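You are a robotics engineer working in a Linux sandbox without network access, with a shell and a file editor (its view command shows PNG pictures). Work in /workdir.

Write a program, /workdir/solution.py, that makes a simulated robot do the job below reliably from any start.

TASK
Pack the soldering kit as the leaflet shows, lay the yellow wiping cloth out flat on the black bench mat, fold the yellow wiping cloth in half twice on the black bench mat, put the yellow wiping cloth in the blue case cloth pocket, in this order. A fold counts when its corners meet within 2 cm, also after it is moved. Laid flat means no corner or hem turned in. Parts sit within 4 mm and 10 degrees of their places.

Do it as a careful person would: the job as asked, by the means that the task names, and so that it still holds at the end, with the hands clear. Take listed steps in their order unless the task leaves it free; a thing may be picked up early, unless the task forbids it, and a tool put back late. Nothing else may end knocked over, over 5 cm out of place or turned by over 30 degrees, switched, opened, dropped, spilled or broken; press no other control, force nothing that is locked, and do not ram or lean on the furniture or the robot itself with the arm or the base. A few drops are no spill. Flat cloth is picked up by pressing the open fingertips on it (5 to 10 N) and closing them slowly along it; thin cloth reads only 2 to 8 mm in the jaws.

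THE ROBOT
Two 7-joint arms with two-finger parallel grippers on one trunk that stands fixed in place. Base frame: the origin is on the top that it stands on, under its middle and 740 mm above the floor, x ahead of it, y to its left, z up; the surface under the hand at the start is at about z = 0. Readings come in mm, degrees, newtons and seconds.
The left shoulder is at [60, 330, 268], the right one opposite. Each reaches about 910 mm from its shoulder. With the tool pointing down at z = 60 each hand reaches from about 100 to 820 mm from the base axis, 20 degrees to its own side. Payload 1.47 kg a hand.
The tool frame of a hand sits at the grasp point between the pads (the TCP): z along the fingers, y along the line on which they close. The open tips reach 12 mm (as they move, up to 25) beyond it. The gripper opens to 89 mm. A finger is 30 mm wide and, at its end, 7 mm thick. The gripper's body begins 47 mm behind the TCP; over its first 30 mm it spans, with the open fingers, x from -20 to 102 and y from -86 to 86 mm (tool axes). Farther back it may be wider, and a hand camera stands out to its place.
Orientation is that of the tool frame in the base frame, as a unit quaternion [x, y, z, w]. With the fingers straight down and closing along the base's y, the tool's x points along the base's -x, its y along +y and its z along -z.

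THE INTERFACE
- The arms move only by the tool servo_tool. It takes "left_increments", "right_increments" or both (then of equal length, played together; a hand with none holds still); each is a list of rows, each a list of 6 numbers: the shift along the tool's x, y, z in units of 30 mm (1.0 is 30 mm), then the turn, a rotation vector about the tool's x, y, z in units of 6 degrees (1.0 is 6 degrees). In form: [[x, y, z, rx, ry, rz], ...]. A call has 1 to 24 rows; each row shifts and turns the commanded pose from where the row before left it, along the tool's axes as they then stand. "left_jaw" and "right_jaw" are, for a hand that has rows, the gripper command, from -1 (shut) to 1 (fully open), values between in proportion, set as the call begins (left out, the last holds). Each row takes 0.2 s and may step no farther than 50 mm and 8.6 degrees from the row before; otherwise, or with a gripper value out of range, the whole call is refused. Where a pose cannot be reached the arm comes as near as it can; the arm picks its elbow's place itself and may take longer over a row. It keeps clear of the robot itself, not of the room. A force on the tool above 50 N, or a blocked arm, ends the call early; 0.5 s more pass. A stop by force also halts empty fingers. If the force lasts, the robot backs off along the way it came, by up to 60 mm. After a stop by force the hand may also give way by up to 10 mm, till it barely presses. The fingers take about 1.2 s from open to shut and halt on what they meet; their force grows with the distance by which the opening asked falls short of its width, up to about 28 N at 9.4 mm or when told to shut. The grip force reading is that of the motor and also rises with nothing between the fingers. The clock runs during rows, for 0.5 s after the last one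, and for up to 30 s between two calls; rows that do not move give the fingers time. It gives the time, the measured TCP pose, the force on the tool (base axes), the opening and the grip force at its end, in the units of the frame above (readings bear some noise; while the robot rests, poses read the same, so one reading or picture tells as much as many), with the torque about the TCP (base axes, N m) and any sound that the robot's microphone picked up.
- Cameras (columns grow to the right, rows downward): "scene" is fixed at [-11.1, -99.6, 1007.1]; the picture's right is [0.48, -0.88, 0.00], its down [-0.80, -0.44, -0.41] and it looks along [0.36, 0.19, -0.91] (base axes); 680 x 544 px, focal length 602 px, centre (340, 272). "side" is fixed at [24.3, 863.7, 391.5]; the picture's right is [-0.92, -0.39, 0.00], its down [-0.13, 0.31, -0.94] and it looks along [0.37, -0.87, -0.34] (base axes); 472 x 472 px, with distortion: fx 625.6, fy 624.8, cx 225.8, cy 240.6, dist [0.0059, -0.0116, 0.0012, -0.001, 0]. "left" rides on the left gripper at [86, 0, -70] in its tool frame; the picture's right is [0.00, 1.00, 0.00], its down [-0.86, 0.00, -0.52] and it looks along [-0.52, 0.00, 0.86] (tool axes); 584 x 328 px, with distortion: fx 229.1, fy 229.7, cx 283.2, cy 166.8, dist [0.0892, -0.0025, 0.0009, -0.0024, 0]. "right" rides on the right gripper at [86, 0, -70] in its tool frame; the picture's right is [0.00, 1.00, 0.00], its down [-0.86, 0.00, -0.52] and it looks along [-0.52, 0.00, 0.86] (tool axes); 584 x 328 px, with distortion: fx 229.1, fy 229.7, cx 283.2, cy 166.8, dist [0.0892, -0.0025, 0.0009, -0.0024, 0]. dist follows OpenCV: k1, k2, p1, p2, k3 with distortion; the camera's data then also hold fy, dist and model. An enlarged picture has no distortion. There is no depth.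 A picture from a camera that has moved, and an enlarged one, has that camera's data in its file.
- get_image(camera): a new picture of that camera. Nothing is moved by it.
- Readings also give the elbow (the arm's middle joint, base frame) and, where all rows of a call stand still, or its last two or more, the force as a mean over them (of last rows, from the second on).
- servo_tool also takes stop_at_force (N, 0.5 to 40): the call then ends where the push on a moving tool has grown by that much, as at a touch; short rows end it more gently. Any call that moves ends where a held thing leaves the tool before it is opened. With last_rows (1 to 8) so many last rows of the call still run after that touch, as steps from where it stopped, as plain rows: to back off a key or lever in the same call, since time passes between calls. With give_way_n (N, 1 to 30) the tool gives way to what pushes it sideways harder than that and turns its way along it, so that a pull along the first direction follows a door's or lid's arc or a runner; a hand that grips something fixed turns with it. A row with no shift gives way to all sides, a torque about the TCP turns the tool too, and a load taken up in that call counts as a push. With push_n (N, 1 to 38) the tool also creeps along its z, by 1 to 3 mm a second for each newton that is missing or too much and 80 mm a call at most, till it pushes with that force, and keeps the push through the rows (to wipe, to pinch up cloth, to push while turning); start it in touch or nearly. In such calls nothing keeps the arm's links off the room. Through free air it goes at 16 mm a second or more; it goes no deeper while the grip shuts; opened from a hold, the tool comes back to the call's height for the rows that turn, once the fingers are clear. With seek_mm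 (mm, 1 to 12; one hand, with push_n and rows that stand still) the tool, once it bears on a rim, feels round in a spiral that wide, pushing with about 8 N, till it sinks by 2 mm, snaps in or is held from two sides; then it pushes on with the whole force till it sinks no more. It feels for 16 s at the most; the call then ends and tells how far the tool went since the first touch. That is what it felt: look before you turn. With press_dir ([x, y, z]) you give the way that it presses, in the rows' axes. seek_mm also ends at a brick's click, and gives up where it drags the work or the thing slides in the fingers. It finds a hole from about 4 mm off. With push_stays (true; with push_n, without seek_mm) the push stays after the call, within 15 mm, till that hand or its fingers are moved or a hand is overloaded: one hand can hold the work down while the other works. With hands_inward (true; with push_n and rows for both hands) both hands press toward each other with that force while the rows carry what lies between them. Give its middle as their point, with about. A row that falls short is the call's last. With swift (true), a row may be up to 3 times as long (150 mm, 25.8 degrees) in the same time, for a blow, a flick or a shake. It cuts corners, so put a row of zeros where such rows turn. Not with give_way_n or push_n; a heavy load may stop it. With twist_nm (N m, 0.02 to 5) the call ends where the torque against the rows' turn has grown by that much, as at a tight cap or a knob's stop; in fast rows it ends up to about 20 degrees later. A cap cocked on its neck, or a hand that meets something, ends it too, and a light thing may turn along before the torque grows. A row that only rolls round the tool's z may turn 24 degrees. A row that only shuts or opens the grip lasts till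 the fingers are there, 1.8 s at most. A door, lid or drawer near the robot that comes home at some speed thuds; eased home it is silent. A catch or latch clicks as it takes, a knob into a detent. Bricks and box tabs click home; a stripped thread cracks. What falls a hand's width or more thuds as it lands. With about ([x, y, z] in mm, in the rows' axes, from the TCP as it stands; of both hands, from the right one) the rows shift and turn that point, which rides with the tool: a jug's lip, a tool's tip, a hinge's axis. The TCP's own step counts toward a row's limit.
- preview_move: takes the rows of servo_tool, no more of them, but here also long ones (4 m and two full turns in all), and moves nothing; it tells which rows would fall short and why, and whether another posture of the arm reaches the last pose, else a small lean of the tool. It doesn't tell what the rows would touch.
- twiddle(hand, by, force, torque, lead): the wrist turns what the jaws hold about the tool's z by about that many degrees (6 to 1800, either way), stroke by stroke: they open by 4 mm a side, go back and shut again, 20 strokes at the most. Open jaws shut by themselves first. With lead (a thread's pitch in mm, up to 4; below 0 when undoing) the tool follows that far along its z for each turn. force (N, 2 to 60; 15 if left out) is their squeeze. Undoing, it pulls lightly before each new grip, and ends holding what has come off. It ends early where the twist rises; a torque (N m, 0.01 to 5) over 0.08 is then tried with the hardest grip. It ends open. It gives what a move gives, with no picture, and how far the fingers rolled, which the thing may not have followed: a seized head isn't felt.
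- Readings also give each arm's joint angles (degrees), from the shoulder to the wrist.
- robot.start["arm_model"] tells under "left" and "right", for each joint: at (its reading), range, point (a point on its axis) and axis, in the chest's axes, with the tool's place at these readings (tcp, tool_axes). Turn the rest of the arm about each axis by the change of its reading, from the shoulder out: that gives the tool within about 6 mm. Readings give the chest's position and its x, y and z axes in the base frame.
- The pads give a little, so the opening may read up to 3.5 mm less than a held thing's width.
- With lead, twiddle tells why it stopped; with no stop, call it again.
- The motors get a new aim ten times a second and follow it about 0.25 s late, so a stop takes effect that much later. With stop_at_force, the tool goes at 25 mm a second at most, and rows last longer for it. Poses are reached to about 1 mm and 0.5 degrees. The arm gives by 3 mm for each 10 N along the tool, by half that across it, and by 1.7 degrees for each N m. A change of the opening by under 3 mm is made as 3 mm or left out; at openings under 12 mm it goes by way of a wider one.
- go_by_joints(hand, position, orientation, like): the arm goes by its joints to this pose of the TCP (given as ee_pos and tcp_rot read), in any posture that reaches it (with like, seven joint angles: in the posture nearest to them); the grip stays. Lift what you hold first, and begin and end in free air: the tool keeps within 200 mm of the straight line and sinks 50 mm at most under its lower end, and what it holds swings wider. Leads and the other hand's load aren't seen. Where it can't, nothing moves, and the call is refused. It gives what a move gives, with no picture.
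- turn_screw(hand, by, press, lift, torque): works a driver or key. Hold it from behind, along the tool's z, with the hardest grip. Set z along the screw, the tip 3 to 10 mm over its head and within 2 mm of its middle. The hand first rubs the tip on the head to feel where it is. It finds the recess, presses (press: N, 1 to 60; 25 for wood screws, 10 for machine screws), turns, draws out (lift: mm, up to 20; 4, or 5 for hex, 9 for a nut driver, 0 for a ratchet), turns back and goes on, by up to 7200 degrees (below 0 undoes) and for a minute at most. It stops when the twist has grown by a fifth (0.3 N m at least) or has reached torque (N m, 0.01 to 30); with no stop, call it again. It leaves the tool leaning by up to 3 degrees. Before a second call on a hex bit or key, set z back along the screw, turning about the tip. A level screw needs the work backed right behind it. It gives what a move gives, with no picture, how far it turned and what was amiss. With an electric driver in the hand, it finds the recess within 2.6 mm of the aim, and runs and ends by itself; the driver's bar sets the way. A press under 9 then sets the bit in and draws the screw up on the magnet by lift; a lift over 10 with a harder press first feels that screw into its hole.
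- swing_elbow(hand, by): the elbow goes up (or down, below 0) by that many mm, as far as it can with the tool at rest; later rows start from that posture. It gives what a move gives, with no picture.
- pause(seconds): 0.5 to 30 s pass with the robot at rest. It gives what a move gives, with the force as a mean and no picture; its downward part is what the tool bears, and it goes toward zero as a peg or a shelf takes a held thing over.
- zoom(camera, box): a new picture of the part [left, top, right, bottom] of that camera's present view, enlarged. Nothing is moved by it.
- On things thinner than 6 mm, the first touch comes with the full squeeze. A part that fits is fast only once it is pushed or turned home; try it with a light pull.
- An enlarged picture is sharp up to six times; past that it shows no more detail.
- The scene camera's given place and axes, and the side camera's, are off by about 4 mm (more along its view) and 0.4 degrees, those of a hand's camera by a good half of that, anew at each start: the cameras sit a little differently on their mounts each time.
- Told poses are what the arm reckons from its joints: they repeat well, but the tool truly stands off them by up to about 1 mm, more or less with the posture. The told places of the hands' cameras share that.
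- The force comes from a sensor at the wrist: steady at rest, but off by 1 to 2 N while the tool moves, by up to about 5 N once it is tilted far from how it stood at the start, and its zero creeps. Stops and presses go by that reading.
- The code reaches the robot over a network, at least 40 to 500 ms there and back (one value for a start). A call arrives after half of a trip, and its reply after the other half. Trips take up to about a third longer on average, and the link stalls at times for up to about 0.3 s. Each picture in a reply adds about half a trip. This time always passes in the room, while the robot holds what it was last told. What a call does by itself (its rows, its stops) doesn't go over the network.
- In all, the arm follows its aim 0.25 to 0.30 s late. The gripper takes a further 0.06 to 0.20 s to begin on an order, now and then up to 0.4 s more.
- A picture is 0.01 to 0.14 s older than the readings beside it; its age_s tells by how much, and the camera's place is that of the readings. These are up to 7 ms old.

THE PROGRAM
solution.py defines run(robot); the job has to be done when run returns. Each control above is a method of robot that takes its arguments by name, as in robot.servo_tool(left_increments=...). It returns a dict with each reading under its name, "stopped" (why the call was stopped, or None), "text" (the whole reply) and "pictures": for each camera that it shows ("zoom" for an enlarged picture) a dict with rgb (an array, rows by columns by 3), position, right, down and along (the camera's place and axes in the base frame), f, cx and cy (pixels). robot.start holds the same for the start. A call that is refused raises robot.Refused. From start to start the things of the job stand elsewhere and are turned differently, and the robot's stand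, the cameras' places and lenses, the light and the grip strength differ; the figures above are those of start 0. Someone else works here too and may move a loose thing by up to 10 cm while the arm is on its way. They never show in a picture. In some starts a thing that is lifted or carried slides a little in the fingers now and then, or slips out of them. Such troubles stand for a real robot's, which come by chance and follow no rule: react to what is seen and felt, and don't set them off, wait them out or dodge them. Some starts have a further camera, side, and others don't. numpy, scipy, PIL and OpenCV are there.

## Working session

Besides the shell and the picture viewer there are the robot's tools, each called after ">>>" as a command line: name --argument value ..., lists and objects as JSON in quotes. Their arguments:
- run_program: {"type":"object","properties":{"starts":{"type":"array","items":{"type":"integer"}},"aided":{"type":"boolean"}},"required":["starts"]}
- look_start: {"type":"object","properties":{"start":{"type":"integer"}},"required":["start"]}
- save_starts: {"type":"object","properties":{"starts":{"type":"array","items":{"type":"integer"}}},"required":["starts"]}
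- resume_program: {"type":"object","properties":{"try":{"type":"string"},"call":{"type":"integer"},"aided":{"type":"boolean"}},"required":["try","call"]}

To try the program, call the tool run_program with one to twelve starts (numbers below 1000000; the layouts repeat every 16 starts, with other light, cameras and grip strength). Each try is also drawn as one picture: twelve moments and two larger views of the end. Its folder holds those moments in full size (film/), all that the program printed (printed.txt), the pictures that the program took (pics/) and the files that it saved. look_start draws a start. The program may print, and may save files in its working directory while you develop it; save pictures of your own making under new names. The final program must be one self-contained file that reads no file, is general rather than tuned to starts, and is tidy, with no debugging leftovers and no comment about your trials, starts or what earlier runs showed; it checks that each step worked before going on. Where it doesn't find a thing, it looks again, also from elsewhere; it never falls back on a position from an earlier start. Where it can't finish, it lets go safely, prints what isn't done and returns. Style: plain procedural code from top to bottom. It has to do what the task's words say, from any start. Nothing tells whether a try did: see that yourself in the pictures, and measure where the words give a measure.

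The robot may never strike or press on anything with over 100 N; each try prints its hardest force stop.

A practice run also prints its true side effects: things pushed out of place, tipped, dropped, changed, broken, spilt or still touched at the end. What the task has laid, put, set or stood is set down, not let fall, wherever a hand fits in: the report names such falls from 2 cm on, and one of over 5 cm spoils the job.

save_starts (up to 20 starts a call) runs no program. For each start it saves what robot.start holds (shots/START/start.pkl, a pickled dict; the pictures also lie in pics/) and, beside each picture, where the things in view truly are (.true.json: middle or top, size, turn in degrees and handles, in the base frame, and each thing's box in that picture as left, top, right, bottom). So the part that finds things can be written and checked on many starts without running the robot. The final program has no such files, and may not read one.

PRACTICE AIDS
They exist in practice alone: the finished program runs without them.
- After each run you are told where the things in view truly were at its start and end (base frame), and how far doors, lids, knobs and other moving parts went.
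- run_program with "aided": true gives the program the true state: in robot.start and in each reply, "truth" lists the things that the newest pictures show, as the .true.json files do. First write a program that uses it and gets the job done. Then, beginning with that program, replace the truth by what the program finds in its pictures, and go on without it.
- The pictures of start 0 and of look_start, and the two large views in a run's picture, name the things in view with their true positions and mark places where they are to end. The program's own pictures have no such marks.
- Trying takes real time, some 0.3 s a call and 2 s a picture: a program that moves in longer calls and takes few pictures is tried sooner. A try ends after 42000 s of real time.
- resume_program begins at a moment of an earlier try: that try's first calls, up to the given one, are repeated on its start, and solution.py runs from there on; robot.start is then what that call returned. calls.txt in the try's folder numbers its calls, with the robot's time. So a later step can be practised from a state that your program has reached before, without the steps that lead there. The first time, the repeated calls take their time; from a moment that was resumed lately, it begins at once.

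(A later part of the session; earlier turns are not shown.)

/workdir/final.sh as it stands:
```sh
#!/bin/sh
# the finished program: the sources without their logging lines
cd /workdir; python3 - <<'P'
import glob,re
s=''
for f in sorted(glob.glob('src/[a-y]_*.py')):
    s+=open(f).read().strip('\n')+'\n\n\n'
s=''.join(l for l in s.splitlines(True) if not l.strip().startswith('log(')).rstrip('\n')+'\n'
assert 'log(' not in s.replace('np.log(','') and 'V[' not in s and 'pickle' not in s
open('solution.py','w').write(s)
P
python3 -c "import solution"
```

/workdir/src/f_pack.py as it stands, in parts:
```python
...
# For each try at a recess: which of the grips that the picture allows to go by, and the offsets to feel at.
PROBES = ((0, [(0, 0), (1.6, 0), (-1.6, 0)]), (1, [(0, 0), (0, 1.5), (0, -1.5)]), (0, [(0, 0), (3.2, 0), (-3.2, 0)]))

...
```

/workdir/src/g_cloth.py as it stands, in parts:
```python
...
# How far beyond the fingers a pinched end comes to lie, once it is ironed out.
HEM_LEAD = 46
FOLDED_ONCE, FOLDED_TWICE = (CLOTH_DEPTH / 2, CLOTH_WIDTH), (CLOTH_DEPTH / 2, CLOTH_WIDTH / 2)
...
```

View /workdir/v/m.png

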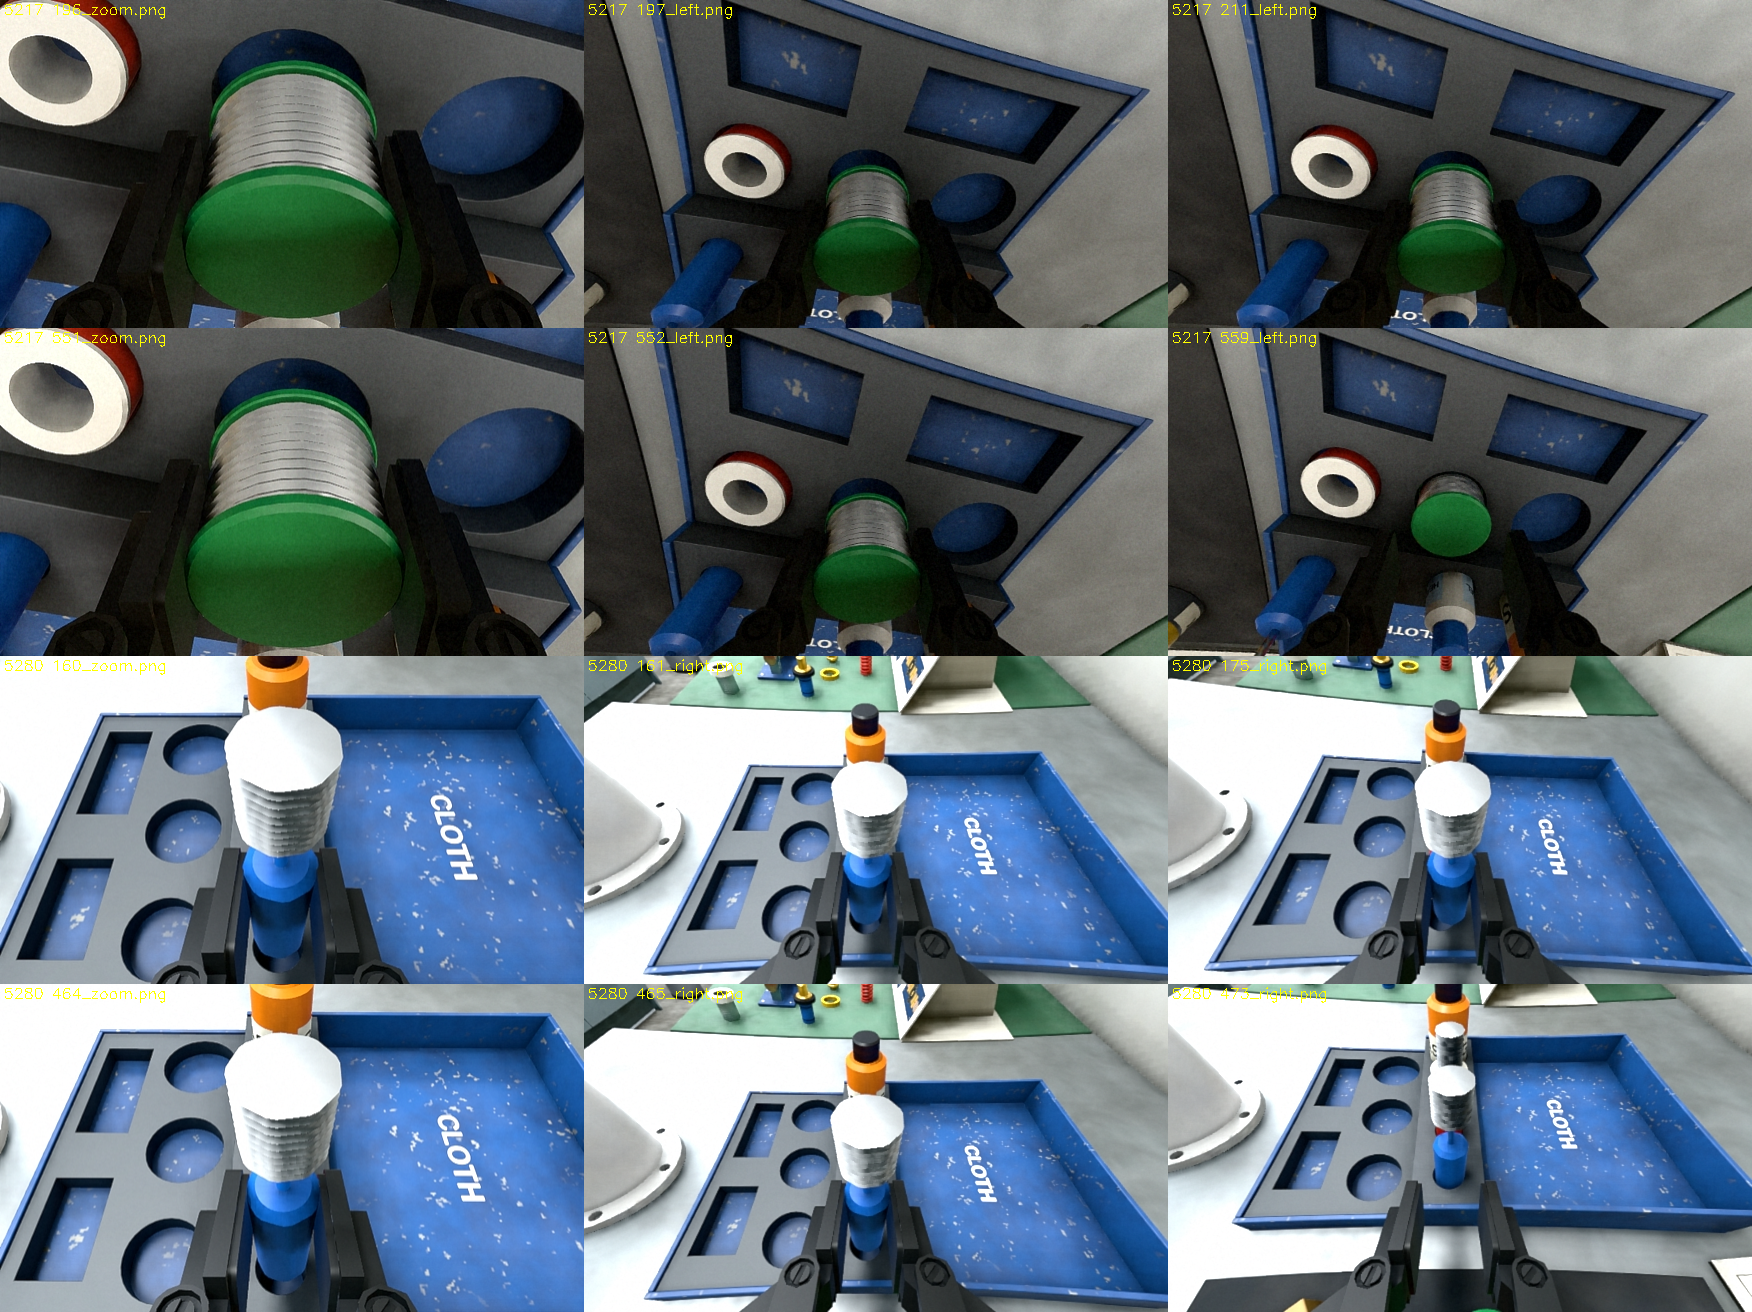

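```bash
cd /workdir && ls -l --time-style=+%H:%M runs/063_start52{17,39,80}/calls.txt | awk '{print $6,$7}'; for r in 056 057 058 059 060 061; do for d in runs/${r}_start*; do n=$(grep -c ' rim ' $d/log.txt 2>/dev/null); [ "${n:-0}" -gt 0 ] && echo -n "${d:5:3}/${d: -4}:$n "; done; done; echo; python3 - <<'E'
import glob,re
for d in sorted(glob.glob('runs/05[6-9]_start*')+glob.glob('runs/06[01]_start*')):
    try: L=open(d+'/log.txt').read().split('\n')
    except: continue
    if sum(' rim ' in l for l in L)<4: continue
    print('==',d); k=0
    for i,l in enumerate(L):
        if ' rim ' in l or ((' in hand' in l or ' lowered' in l) and any(' rim ' in x for x in L[max(0,i-3):i+3])):
            k+=1
            if k<=13: print(l[:150])
E
```

```text
00:00 runs/063_start5217/calls.txt
00:00 runs/063_start5239/calls.txt
00:00 runs/063_start5280/calls.txt
056/3458:1 056/3501:2 056/3518:1 056/3535:1 056/3536:2 056/3553:12 056/3571:3 056/3626:2 056/3644:28 057/3660:10 057/3667:7 057/3685:1 057/3736:1 057/3744:1 057/3821:2 058/3861:2 058/3900:3 058/3928:10 058/3937:3 058/3956:1 058/3998:1 059/4049:5 059/4083:11 059/4117:5 059/4169:1 059/4186:8 059/4203:3 059/4221:4 060/4252:2 060/4315:1 060/4394:2 060/4413:1 061/4416:7 061/4469:2 061/4503:2 061/4520:3 061/4537:4 061/4572:1 061/4607:1 
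== runs/056_start3553
[1073 302.9 #217]   in hand 0.6923816 [0. 0. 0.] 0.6923816 [0. 0. 0.]
[1088 306.1 #221]   rim (0, 0) [ 0.2  0.2 -1.7 -0.   0.  -0.2] [-0.1, 0.2, 0.1] [-0.09, 0.0, -0.01]
[1101 308.9 #224]   rim (1.6, 0) [ 0.6  0.3  1.1 -0.1 -0.  -0.3] [0.0, 0.5, 0.0] [-0.09, 0.01, 0.0]
[1118 312.4 #227]   rim (-1.6, 0) [ 0.7 -0.8 -1.6 -0.2 -0.3 -0.2] [0.4, -2.1, -0.8] [-0.14, 0.01, -0.04]
[1128 314.2 #230]   in hand 0.6969266 [0. 0. 0.] 0.6969266 [0. 0. 0.]
[1144 317.2 #234]   rim (0, 0) [ 0.8  0.5 -1.4 -0.2  0.1  0. ] [-0.2, 0.2, 0.1] [-0.12, -0.02, 0.0]
[1158 320.4 #237]   rim (0, 1.5) [ 0.1  0.2 -1.3 -0.2 -0.   0.1] [-0.2, 0.0, 0.4] [-0.06, -0.02, 0.0]
[1175 323.7 #240]   rim (0, -1.5) [ 0.9  0.4 -1.6 -0.1 -0.   0.1] [-0.1, 0.4, 0.2] [-0.04, -0.03, 0.0]
[1184 325.2 #243]   in hand 0.68862385 [0. 0. 0.] 0.68862385 [0. 0. 0.]
[1201 328.2 #247]   rim (0, 0) [ 0.1  0.2 -1.5 -0.2 -0.1  0. ] [-0.2, 0.0, 0.4] [-0.06, 0.0, 0.01]
[1218 331.1 #250]   rim (3.2, 0) [-0.2  0.1  0.6 -0.2 -0.1 -0.1] [-0.2, 0.6, -0.1] [-0.09, -0.01, 0.0]
[1234 334.0 #253]   rim (-3.2, 0) [-0.1  0.1  1.2 -0.2  0.  -0.1] [0.0, 0.9, -0.3] [-0.03, 0.02, -0.01]
[1419 372.4 #288]   in hand 0.63683 [ 0. -2.  0.] 0.66077393 [ 0.5 -2.   0. ]
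== runs/056_start3644
[ 955 265.4 #136]   in hand 0.68137157 [ 0.  0. -1.] 0.78857255 [ 0. -1. -5.]
[ 976 269.2 #140]   rim (0, 0) [ 0.7 -0.3 -6.3 -0.1 -0.  -0.4] [2.4, -0.5, -0.8] [0.04, -0.13, 0.0]
[ 999 273.6 #144]   lowered (1.6, 0) False [ 1.   0.   2.3 -0.2 -0.3  0.2]
[1239 331.1 #189]   in hand 0.6383228 [0. 0. 0.] 0.6874069 [-0.5  1.   2. ]
[1253 333.6 #193]   rim (0, 0) [ 0.2  0.4  2.4 -0.2  0.1 -0.2] [-0.7, -0.6, -0.5] [0.02, -0.03, -0.01]
[1268 336.3 #196]   rim (1.6, 0) [-0.1  0.2  3.3 -0.2  0.4  0.2] [-0.3, -0.1, 0.1] [0.02, -0.02, -0.02]
[1284 339.1 #199]   rim (-1.6, 0) [-0.2 -0.   1.4  0.2 -0.3  0.2] [-0.1, -0.5, 0.0] [0.09, 0.03, -0.01]
[1294 340.8 #202]   in hand 0.6709958 [0. 1. 0.] 0.6709958 [0. 1. 0.]
[1308 343.1 #206]   rim (0, 0) [ 0.5  0.4  3.8  0.3  0.2 -0.2] [-0.1, -0.4, -0.8] [0.07, -0.03, -0.02]
[1324 345.9 #209]   rim (0, 1.5) [0.1 0.3 3.  0.  0.1 0.3] [-0.3, -0.2, 0.4] [0.05, -0.01, -0.02]
[1340 348.7 #212]   rim (0, -1.5) [ 0.3 -0.4  2.2  0.   0.1  0.2] [-0.7, -0.6, 0.0] [0.06, -0.02, -0.03]
[1352 350.4 #215]   in hand 0.63271093 [-0.5  0.   0. ] 0.6760075 [-0.5  1.  -2. ]
[1367 353.0 #219]   rim (0, 0) [ 0.  -0.3  1.3 -0.1  0.  -0.2] [-0.5, -0.7, 0.0] [0.07, -0.06, -0.02]
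== runs/057_start3660
[ 652 219.1 #89]   in hand 0.61489826 [0. 1. 0.] 0.61489826 [0. 1. 0.]
[ 665 223.6 #93]   rim (0, 0) [ 0.3  0.7 -0.6  0.1  0.  -0.1] [0.4, -0.3, 0.0] [0.1, -0.02, 0.03]
[ 677 227.5 #96]   rim (1.6, 0) [ 0.5 -0.2 -0.8  0.3 -0.  -0.1] [0.2, 0.1, 0.3] [0.08, 0.0, 0.02]
[ 689 231.3 #99]   rim (-1.6, 0) [-0.3  0.4 -0.4  0.1 -0.  -0.2] [0.2, 0.2, 0.1] [0.06, 0.0, 0.03]
[ 698 233.2 #102]   in hand 0.59938747 [0. 2. 0.] 0.59938747 [0. 2. 0.]
[ 711 237.8 #106]   rim (0, 0) [ 0.3 -0.   0.1  0.2 -0.1 -0.1] [0.1, 0.1, 0.2] [0.09, -0.01, 0.02]
[ 726 241.7 #109]   rim (0, 1.5) [0.2 0.6 0.  0.2 0.1 0. ] [0.0, 0.2, 0.5] [0.11, 0.0, 0.01]
[ 736 245.3 #112]   rim (0, -1.5) [ 1.1  0.1 -0.1  0.3  0.2 -0.1] [0.1, 0.5, 0.2] [0.11, -0.02, 0.0]
[ 744 247.4 #115]   in hand 0.60639924 [0. 1. 0.] 0.60639924 [0. 1. 0.]
[ 757 252.2 #119]   rim (0, 0) [ 0.3  0.3 -0.8 -0.1 -0.2  0.1] [0.2, 0.1, 0.2] [0.1, 0.01, 0.05]
[ 768 256.1 #122]   rim (3.2, 0) [ 0.9  0.7 -1.2 -0.1  0.6 -0. ] [0.1, 0.1, 0.2] [0.11, 0.0, 0.03]
[ 779 259.9 #125]   rim (-3.2, 0) [ 0.2  0.6 -0.7 -0.1  0.1  0. ] [0.3, 0.0, -0.1] [0.15, 0.0, 0.03]
[ 983 336.9 #157]   in hand 0.7358863 [0. 0. 0.] 0.7358863 [0. 0. 0.]
== runs/057_start3667
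[1009 350.4 #135]   in hand 0.7086225 [0. 0. 0.] 0.7086225 [0. 0. 0.]
[1024 356.1 #139]   rim (0, 0) [-0.3  0.1  0.3 -0.   0.1  0.1] [-0.1, 0.6, 0.5] [0.01, -0.03, -0.05]
[1037 360.4 #142]   rim (1.6, 0) [-0.8 -0.4 -2.   0.  -0.2  0.1] [-0.5, 0.0, -0.5] [-0.05, -0.01, -0.05]
[1047 364.6 #145]   rim (-1.6, 0) [0.2 0.6 0.2 0.1 0.5 0. ] [-0.3, 0.1, 0.3] [0.04, -0.01, -0.05]
[1057 366.9 #148]   in hand 0.70823056 [0. 0. 0.] 0.70823056 [0. 0. 0.]
[1072 372.4 #152]   rim (0, 0) [-0.4  0.1  0.7 -0.1  0.1 -0.2] [-0.3, 0.4, 0.7] [0.0, -0.03, -0.06]
[1090 376.8 #155]   rim (0, 1.5) [ 0.1  0.6  0.6  0.   0.4 -0.2] [-0.4, 0.6, 0.9] [-0.04, -0.01, -0.03]
[1108 380.9 #158]   rim (0, -1.5) [ 0.3 -0.9 -0.6 -0.  -0.3 -0.1] [0.0, 0.3, -0.4] [-0.01, 0.0, -0.02]
[1120 383.1 #161]   in hand 0.7245877 [0. 0. 0.] 0.7245877 [0. 0. 0.]
[1141 388.7 #165]   rim (0, 0) [-0.3 -0.6 -0.4 -0.1 -0.1 -0.2] [0.0, 0.0, 0.0] [-0.05, 0.0, 0.0]
[1170 395.1 #169]   lowered (3.2, 0) False [-0.3 -0.1  0.9  0.3  0.1  0.1]
== runs/058_start3928
[ 806 332.8 #241]   rim (0, 0) [-0.4  1.4 -1.3 -0.1  0.1 -0.1] [0.1, -0.5, 0.8] [0.1, 0.0, -0.01]
[ 815 336.2 #244]   rim (1.6, 0) [ 0.4  0.1 -0.9  0.1 -0.2 -0. ] [-0.3, -0.4, -1.1] [0.06, -0.02, -0.01]
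[ 825 339.7 #247]   rim (-1.6, 0) [ 0.3  1.1 -1.4  0.1  0.4 -0.1] [0.1, -0.6, 0.5] [0.06, 0.0, 0.0]
[ 831 341.7 #250]   in hand 0.75612396 [ 0. -1.  0.] 0.75612396 [ 0. -1.  0.]
[ 845 347.0 #256]   lowered (0, 0) False [ 0.8  0.1  3.5  0.   0.3 -0.1]
[ 845 347.0 #256]   rim (0, 0) [ 0.8  0.1 -8.9  0.   0.3 -0.1] [-0.1, -0.6, -0.6] [-0.01, -0.02, -0.01]
[ 855 350.4 #259]   rim (0, 1.5) [-0.5  0.4  0.3 -0.4  0.3  0.5] [0.1, -0.2, 0.6] [0.0, -0.05, 0.0]
[ 865 354.7 #263]   lowered (0, -1.5) False [ 0.6 -0.2  4.  -0.3  0.1  0.2]
[ 865 354.7 #263]   rim (0, -1.5) [ 0.6 -0.2 -8.4 -0.3  0.1  0.2] [-0.1, -0.3, -0.7] [0.05, -0.02, 0.01]
[ 871 356.6 #266]   in hand 0.7508341 [ 0. -1.  0.] 0.7697288 [ 0.5 -1.   1. ]
[ 884 361.2 #271]   rim (0, 0) [-0.2  1.  -1.5  0.1  0.2 -0.2] [0.1, -0.2, 0.5] [0.07, 0.02, -0.01]
[ 893 364.8 #274]   rim (3.2, 0) [-0.4  0.5  1.1  0.1  0.1 -0.1] [-0.3, -0.1, 0.3] [-0.01, 0.02, -0.02]
[ 903 368.5 #277]   rim (-3.2, 0) [-0.7  1.  -1.3 -0.2 -0.1  0.2] [-0.2, -1.0, 0.6] [0.08, 0.03, 0.01]
== runs/059_start4049
[1060 349.7 #217]   in hand 0.68509203 [ 0.5 -1.   0. ] 0.7146838 [ 0.5 -2.  -2. ]
[1070 353.6 #221]   rim (0, 0) [-0.2  0.4 -0.9 -0.1  0.1 -0. ] [0.3, -0.1, 0.0] [-0.03, 0.0, 0.01]
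[1079 357.4 #224]   rim (1.6, 0) [-0.6  0.6 -1.1 -0.2 -0.   0.1] [-0.4, -0.3, 0.8] [-0.08, -0.04, 0.0]
[1088 360.8 #227]   rim (-1.6, 0) [ 0.2  0.5  0.9 -0.1  0.1  0.1] [0.1, -0.2, 0.6] [0.02, 0.01, 0.02]
[1095 362.8 #230]   in hand 0.70632046 [ 0. -1.  0.] 0.70632046 [ 0. -1.  0.]
[1104 366.6 #234]   rim (0, 0) [ 0.2 -0.1 -1.1 -0.1 -0.   0.1] [-0.1, 0.0, 0.6] [-0.04, -0.03, 0.0]
[1114 370.4 #237]   rim (0, 1.5) [-0.5  0.3 -1.  -0.1 -0.   0.1] [-0.2, 0.1, 0.9] [-0.08, -0.06, 0.01]
[1127 375.2 #241]   lowered (0, -1.5) False [-0.1  0.1  0.9 -0.1 -0.   0.1]
== runs/059_start4083
[1364 419.6 #272]   in hand 0.6344046 [0.5 1.  0. ] 0.71184266 [0. 2. 5.]
[1372 422.3 #276]   rim (0, 0) [0.2 0.1 4.8 0.1 0.1 0.2] [-0.6, 0.5, 0.5] [-0.06, -0.06, -0.01]
[1381 425.1 #279]   rim (1.6, 0) [ 0.1  0.   5.  -0.   0.   0.1] [-0.5, 0.5, 0.5] [-0.07, -0.03, -0.02]
[1391 427.9 #282]   rim (-1.6, 0) [ 0.1 -0.1  4.9 -0.   0.   0.1] [-0.6, 0.6, 0.3] [-0.07, -0.04, -0.01]
[1397 429.5 #285]   in hand 0.61742884 [0. 1. 1.] 0.68441856 [0.5 1.  5. ]
[1405 432.2 #289]   rim (0, 0) [ 0.6 -0.1  3.8 -0.  -0.2 -0.4] [-0.5, 0.7, 0.4] [-0.08, -0.06, 0.0]
[1414 435.2 #292]   rim (0, 1.5) [ 0.5  0.9  3.4 -0.  -0.1 -0.1] [-0.3, -0.1, 0.5] [-0.03, -0.04, 0.01]
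[1423 438.0 #295]   rim (0, -1.5) [ 0.7 -0.6  3.9 -0.1  0.3  0.1] [-0.4, 0.6, 0.6] [-0.11, -0.03, -0.02]
[1429 439.6 #298]   in hand 0.61275315 [0. 0. 1.] 0.672487 [0. 1. 4.]
[1438 442.4 #302]   rim (0, 0) [ 0.2  0.1  4.  -0.1  0.1  0.1] [-0.3, 0.2, 0.5] [-0.07, -0.07, 0.0]
[1448 445.2 #305]   rim (3.2, 0) [ 0.5 -0.1  3.8 -0.1  0.1  0.1] [-0.6, -0.1, 0.4] [-0.03, -0.09, 0.0]
[1459 448.2 #308]   rim (-3.2, 0) [ 0.   0.5  1.9 -0.1  0.1  0.1] [-0.7, 0.7, -0.4] [-0.06, -0.06, -0.01]
[1635 495.8 #338]   in hand 0.6418887 [ 0.5 -1.   0. ] 0.6418887 [ 0.5 -1.   0. ]
== runs/059_start4117
[ 462 141.0 #63]   in hand 0.6952487 [ 0. -2.  0.] 0.6952487 [ 0. -2.  0.]
[ 480 144.6 #67]   rim (0, 0) [ 0.7 -0.2 -0.5  0.3 -0.1 -0.1] [0.5, -0.4, -0.7] [0.04, 0.06, 0.0]
[ 496 148.0 #70]   rim (1.6, 0) [ 0.9  0.2  1.4  0.3 -0.2  0. ] [0.0, -0.3, 0.6] [0.03, 0.07, 0.0]
[ 520 153.5 #74]   lowered (-1.6, 0) False [-0.2 -0.3  1.2 -0.3 -0.1  0.1]
[1118 351.5 #218]   in hand 0.767072 [ 0. -1.  0.] 0.78951955 [-0.5 -1.  -1. ]
[1130 355.3 #222]   rim (0, 0) [ 0.4  0.8 -1.7 -0.  -0.   0.1] [0.6, -0.3, 0.0] [0.13, 0.05, 0.0]
[1144 359.0 #225]   rim (1.6, 0) [ 0.5  0.3 -2.2  0.  -0.   0.1] [-0.2, -0.1, -1.0] [0.03, 0.03, 0.01]
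[1162 362.9 #228]   rim (-1.6, 0) [ 0.4  0.1 -2.3  0.   0.3  0.1] [-0.2, -0.2, 0.1] [0.06, 0.01, 0.01]
[1171 364.8 #231]   in hand 0.7884036 [ 0. -1.  0.] 0.7884036 [ 0. -1.  0.]
[1188 369.6 #236]   lowered (0, 0) False [ 0.3 -0.5 -0.1 -0.2  0.1  0.1]
== runs/059_start4186
[1234 380.0 #155]   in hand 0.70848835 [0.5 0.  0. ] 0.75176686 [ 0.5  0.  -2. ]
[1252 384.0 #159]   rim (0, 0) [ 0.4 -0.5  2.  -0.3 -0.2 -0.1] [-0.5, 0.0, 0.6] [0.04, -0.04, 0.0]
[1270 387.6 #162]   rim (1.6, 0) [ 0.7 -0.6  2.  -0.3 -0.3  0.1] [-0.6, -0.3, 0.9] [0.06, -0.03, 0.0]
[1287 391.4 #165]   rim (-1.6, 0) [-0.6  0.5  0.3 -0.3  0.1  0.1] [-0.6, -0.2, 0.3] [0.04, -0.01, 0.01]
[1301 393.6 #168]   in hand 0.71796894 [0.5 0.  0. ] 0.7674765 [ 0.5 -1.  -4. ]
[1314 397.9 #172]   rim (0, 0) [-0.7  0.4  0.1 -0.1  0.  -0.1] [-0.3, -0.3, 0.0] [0.06, -0.05, 0.01]
[1324 401.6 #175]   rim (0, 1.5) [-0.4 -0.   0.3 -0.1  0.  -0.1] [0.0, -1.1, 0.1] [0.15, 0.02, 0.0]
[1338 405.2 #178]   rim (0, -1.5) [ 0.1 -0.1  0.9 -0.2  0.  -0.1] [0.2, -0.3, 0.2] [0.05, 0.01, 0.01]
[1348 407.3 #181]   in hand 0.66006756 [0.5 0.  0. ] 0.77280724 [ 0.5 -1.  -6. ]
[1359 411.5 #185]   rim (0, 0) [ 0.4  0.2  0.4 -0.   0.3  0. ] [-0.3, -0.4, 0.6] [0.08, 0.02, 0.0]
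[1369 415.1 #188]   rim (3.2, 0) [-0.2  0.4  1.6 -0.1 -0.1  0.1] [-0.2, -0.7, 0.9] [0.09, -0.03, 0.0]
[1383 420.1 #192]   lowered (-3.2, 0) False [ 1.4 -0.3  1.2 -0.1 -0.7 -0.1]
== runs/059_start4221
[ 966 293.1 #141]   lowered (0, 0) False [ 1.6  1.1  3.4 -0.1 -0.3  0.3]
[ 966 293.1 #141]   rim (0, 0) [ 1.6  1.1 -7.  -0.1 -0.3  0.3] [-0.7, -1.0, 4.8] [-0.12, -0.42, -0.04]
[ 979 298.0 #145]   lowered (1.6, 0) False [ 0.8  1.3  2.8 -0.2 -0.6  0.5]
[ 979 298.0 #145]   rim (1.6, 0) [ 0.8  1.3 -7.6 -0.2 -0.6  0.5] [-0.5, -0.2, 4.3] [-0.09, -0.35, -0.03]
[ 989 302.0 #148]   rim (-1.6, 0) [ 0.5 -0.5 -2.7 -0.2  0.1  0.2] [-0.3, 0.3, 0.9] [-0.01, -0.07, 0.0]
[ 994 303.9 #151]   in hand 0.6940772 [ 0. -1. -1.] 0.7760534 [-0.5 -1.  -3. ]
[1006 308.9 #156]   lowered (0, 0) False [ 0.1 -0.2 -0.2 -0.3  0.2 -0.2]
[1295 413.5 #231]   in hand 0.79231864 [0. 0. 0.] 0.79231864 [0. 0. 0.]
[1308 417.3 #235]   rim (0, 0) [ 0.3  0.5 -0.7  0.   0.   0.1] [-0.6, -0.1, 0.8] [0.01, -0.12, 0.0]
[1326 422.0 #239]   lowered (1.6, 0) False [-0.1  0.4  0.7  0.  -0.1  0. ]
== runs/061_start4416
[ 861 326.4 #166]   in hand 0.655496 [-0.5  0.   0. ] 0.655496 [-0.5  0.   0. ]
[ 875 329.7 #170]   rim (0, 0) [ 0.6 -0.1 -2.5 -0.1  0.1  0.1] [0.3, -0.1, -0.8] [-0.06, 0.16, 0.01]
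[ 891 333.7 #173]   rim (1.6, 0) [ 0.7  0.1 -4.7 -0.2 -0.1 -0.3] [0.7, -0.8, -3.5] [-0.02, -0.03, 0.0]
[ 905 337.1 #176]   rim (-1.6, 0) [ 0.   0.1 -1.7  0.3 -0.1 -0.2] [0.2, -0.1, -3.0] [0.01, 0.02, 0.0]
[ 912 338.9 #179]   in hand 0.7017375 [-0.5  0.   0. ] 0.7017375 [-0.5  0.   0. ]
[ 925 342.2 #183]   rim (0, 0) [ 0.1 -0.1 -2.1  0.3 -0.2 -0.3] [0.5, 0.0, -2.3] [-0.03, 0.05, 0.0]
[ 938 345.8 #186]   rim (0, 1.5) [-0.3  0.3 -2.4 -0.2  0.1  0.2] [0.2, 0.1, -2.8] [-0.02, 0.02, 0.0]
[ 951 349.4 #189]   rim (0, -1.5) [ 0.1 -0.  -1.8 -0.2  0.1  0.1] [0.5, 0.2, -3.0] [-0.04, 0.07, 0.0]
[ 960 351.1 #192]   in hand 0.69170475 [0. 0. 0.] 0.69170475 [0. 0. 0.]
[ 973 354.5 #196]   rim (0, 0) [-0.4  0.3 -2.1  0.2 -0.   0.2] [0.2, 0.2, -2.9] [-0.03, 0.02, 0.0]
[ 991 359.1 #200]   lowered (3.2, 0) False [ 0.7 -0.1 -0.4  0.1 -0.4  0. ]
== runs/061_start4537
[ 833 313.3 #203]   in hand 0.7450753 [-0.5  1.   0. ] 0.7450753 [-0.5  1.   0. ]
[ 848 316.5 #207]   rim (0, 0) [ 0.2  0.2 -4.1  0.   0.1  0.3] [0.0, 0.0, -0.2] [0.01, 0.0, 0.0]
[ 867 321.1 #211]   lowered (1.6, 0) False [ 0.5  0.2  0.1  0.1 -0.3 -0.2]
[1089 389.4 #262]   in hand 0.71555334 [0.5 0.  0. ] 0.71555334 [0.5 0.  0. ]
[1103 392.7 #266]   rim (0, 0) [ 0.8  0.4 -1.8  0.2 -0.2 -0.1] [0.5, -0.4, 0.9] [0.01, 0.08, 0.0]
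[1115 396.3 #269]   rim (1.6, 0) [ 0.3  0.1 -1.8  0.2 -0.2 -0.1] [0.9, 0.1, 0.6] [0.01, 0.12, -0.02]
[1128 399.6 #272]   rim (-1.6, 0) [ 0.7  0.2 -2.2  0.2 -0.2 -0.1] [0.5, -0.1, -0.1] [0.02, 0.09, 0.0]
[1135 401.3 #275]   in hand 0.6927118 [0.5 0.  0. ] 0.7210214 [ 0.5 -1.  -1. ]
[1149 405.1 #280]   lowered (0, 0) False [-0.3 -0.1  0.   0.1  0.6  0.2]
```

```bash
cd /workdir && python3 - <<'E'
def rep(f,a,b):
    s=open(f).read(); assert s.count(a)==1,(a,s.count(a)); open(f,'w').write(s.replace(a,b))
rep('src/f_pack.py',"PROBES = ((0, [(0, 0), (1.6, 0), (-1.6, 0)]), (1, [(0, 0), (0, 1.5), (0, -1.5)]), (0, [(0, 0), (3.2, 0), (-3.2, 0)]))",
"PROBES = ((0, [(0, 0), (1.6, 0), (-1.6, 0)]), (1, [(0, 0), (0, 1.5), (0, -1.5)]), (0, [(0, 0), (3.2, 0), (-3.2, 0)]),\n          (0, [(2.2, 1.9), (-2.2, 1.9), (-2.2, -1.9), (2.2, -1.9), (0, 3.1), (0, -3.1)]))")
rep('src/g_cloth.py',"HEM_LEAD = 46","HEM_LEAD = 44")
E
./final.sh && python3 mock.py 14 2>&1 | tail -2; cp solution.py bak/solution_064.py; cp -r src bak/src_064
wc solution.py; head -24 solution.py; grep -nE "log\(|truth|open\(|imwrite|traceback|pickle|print\(" solution.py; echo ---; grep -nE "^\s*#|  # " solution.py | grep -v -- '-----' | cut -c1-160
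python3 - <<'E'
import ast,re
s=open('/workdir/solution.py').read(); t=ast.parse(s)
names=[n.name for n in t.body if isinstance(n,ast.FunctionDef)]+[x.id for n in t.body if isinstance(n,ast.Assign) for tg in n.targets for x in ast.walk(tg) if isinstance(x,ast.Name)]+[(a.asname or a.name) for n in t.body if isinstance(n,(ast.Import,ast.ImportFrom)) for a in n.names]
print('unused top-level:',[n for n in names if len(re.findall(r'\b'+re.escape(n)+r'\b',s))<2])
for f in ast.walk(t):
    if isinstance(f,ast.FunctionDef):
        st={x.id for x in ast.walk(f) if isinstance(x,ast.Name) and isinstance(x.ctx,ast.Store)}|{a.arg for a in f.args.args}
        ld={x.id for x in ast.walk(f) if isinstance(x,ast.Name) and isinstance(x.ctx,ast.Load)}
        u=st-ld-{'_'}
        if u: print('unused local',f.name,u)
print('longest line',max(map(len,s.split('\n'))))
E
```

```text
Not done: putting the cloth in its pocket (the cloth is not in the pocket).
14 ok, sim 605
 1930 11373 87521 solution.py
"""Packs the soldering kit, lays the wiping cloth flat, folds it twice and stows it.

Lengths are in mm and angles in degrees. A thing's pose is a 4 x 4 matrix. A hand's
stance is (x, y, z, yaw, tilt, roll): at zero the fingers point down and the hand camera
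is on the robot's side; a positive tilt raises the camera.
"""
import functools
import itertools
import math

import cv2
import numpy as np
from scipy.ndimage import gaussian_filter1d, map_coordinates
from scipy.optimize import least_squares
from scipy.spatial import KDTree
from scipy.spatial.transform import Rotation


# ---------------------------------------------------------------- geometry

def turn(axis, degrees):
    return Rotation.from_euler(axis, degrees, degrees=True).as_matrix()


209:            value = np.log(low + 10) / 1.3
211:            value = -np.log(top + 10) / 1.3
511:    shades = np.log(view['rgb'].mean(2) + 10)
544:    shades = np.log(view['rgb'] + 12)
1928:        print(f'Not done: {", ".join(steps)} ({problem}).')
---
72:# Each part: its coloured convex pieces, its size, its recess in the case and the height
73:# on it that the fingertips reach down to. They are listed in the leaflet's order.
116:# Each colour's hue and its tolerance.
1273:# For each try at a recess: which of the grips that the picture allows to go by, and the offsets to feel at.
1396:# Places on the cloth are (x, y) in the mat's frame.
1700:# The pinches to try in turn: the opening on the midline for the first fold; the distance from the far side, the
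1701:# reach and the greatest thickness for the second; and the reach for stowing.
1705:# How far beyond the fingers a pinched end comes to lie, once it is ironed out.
unused top-level: []
longest line 122
```

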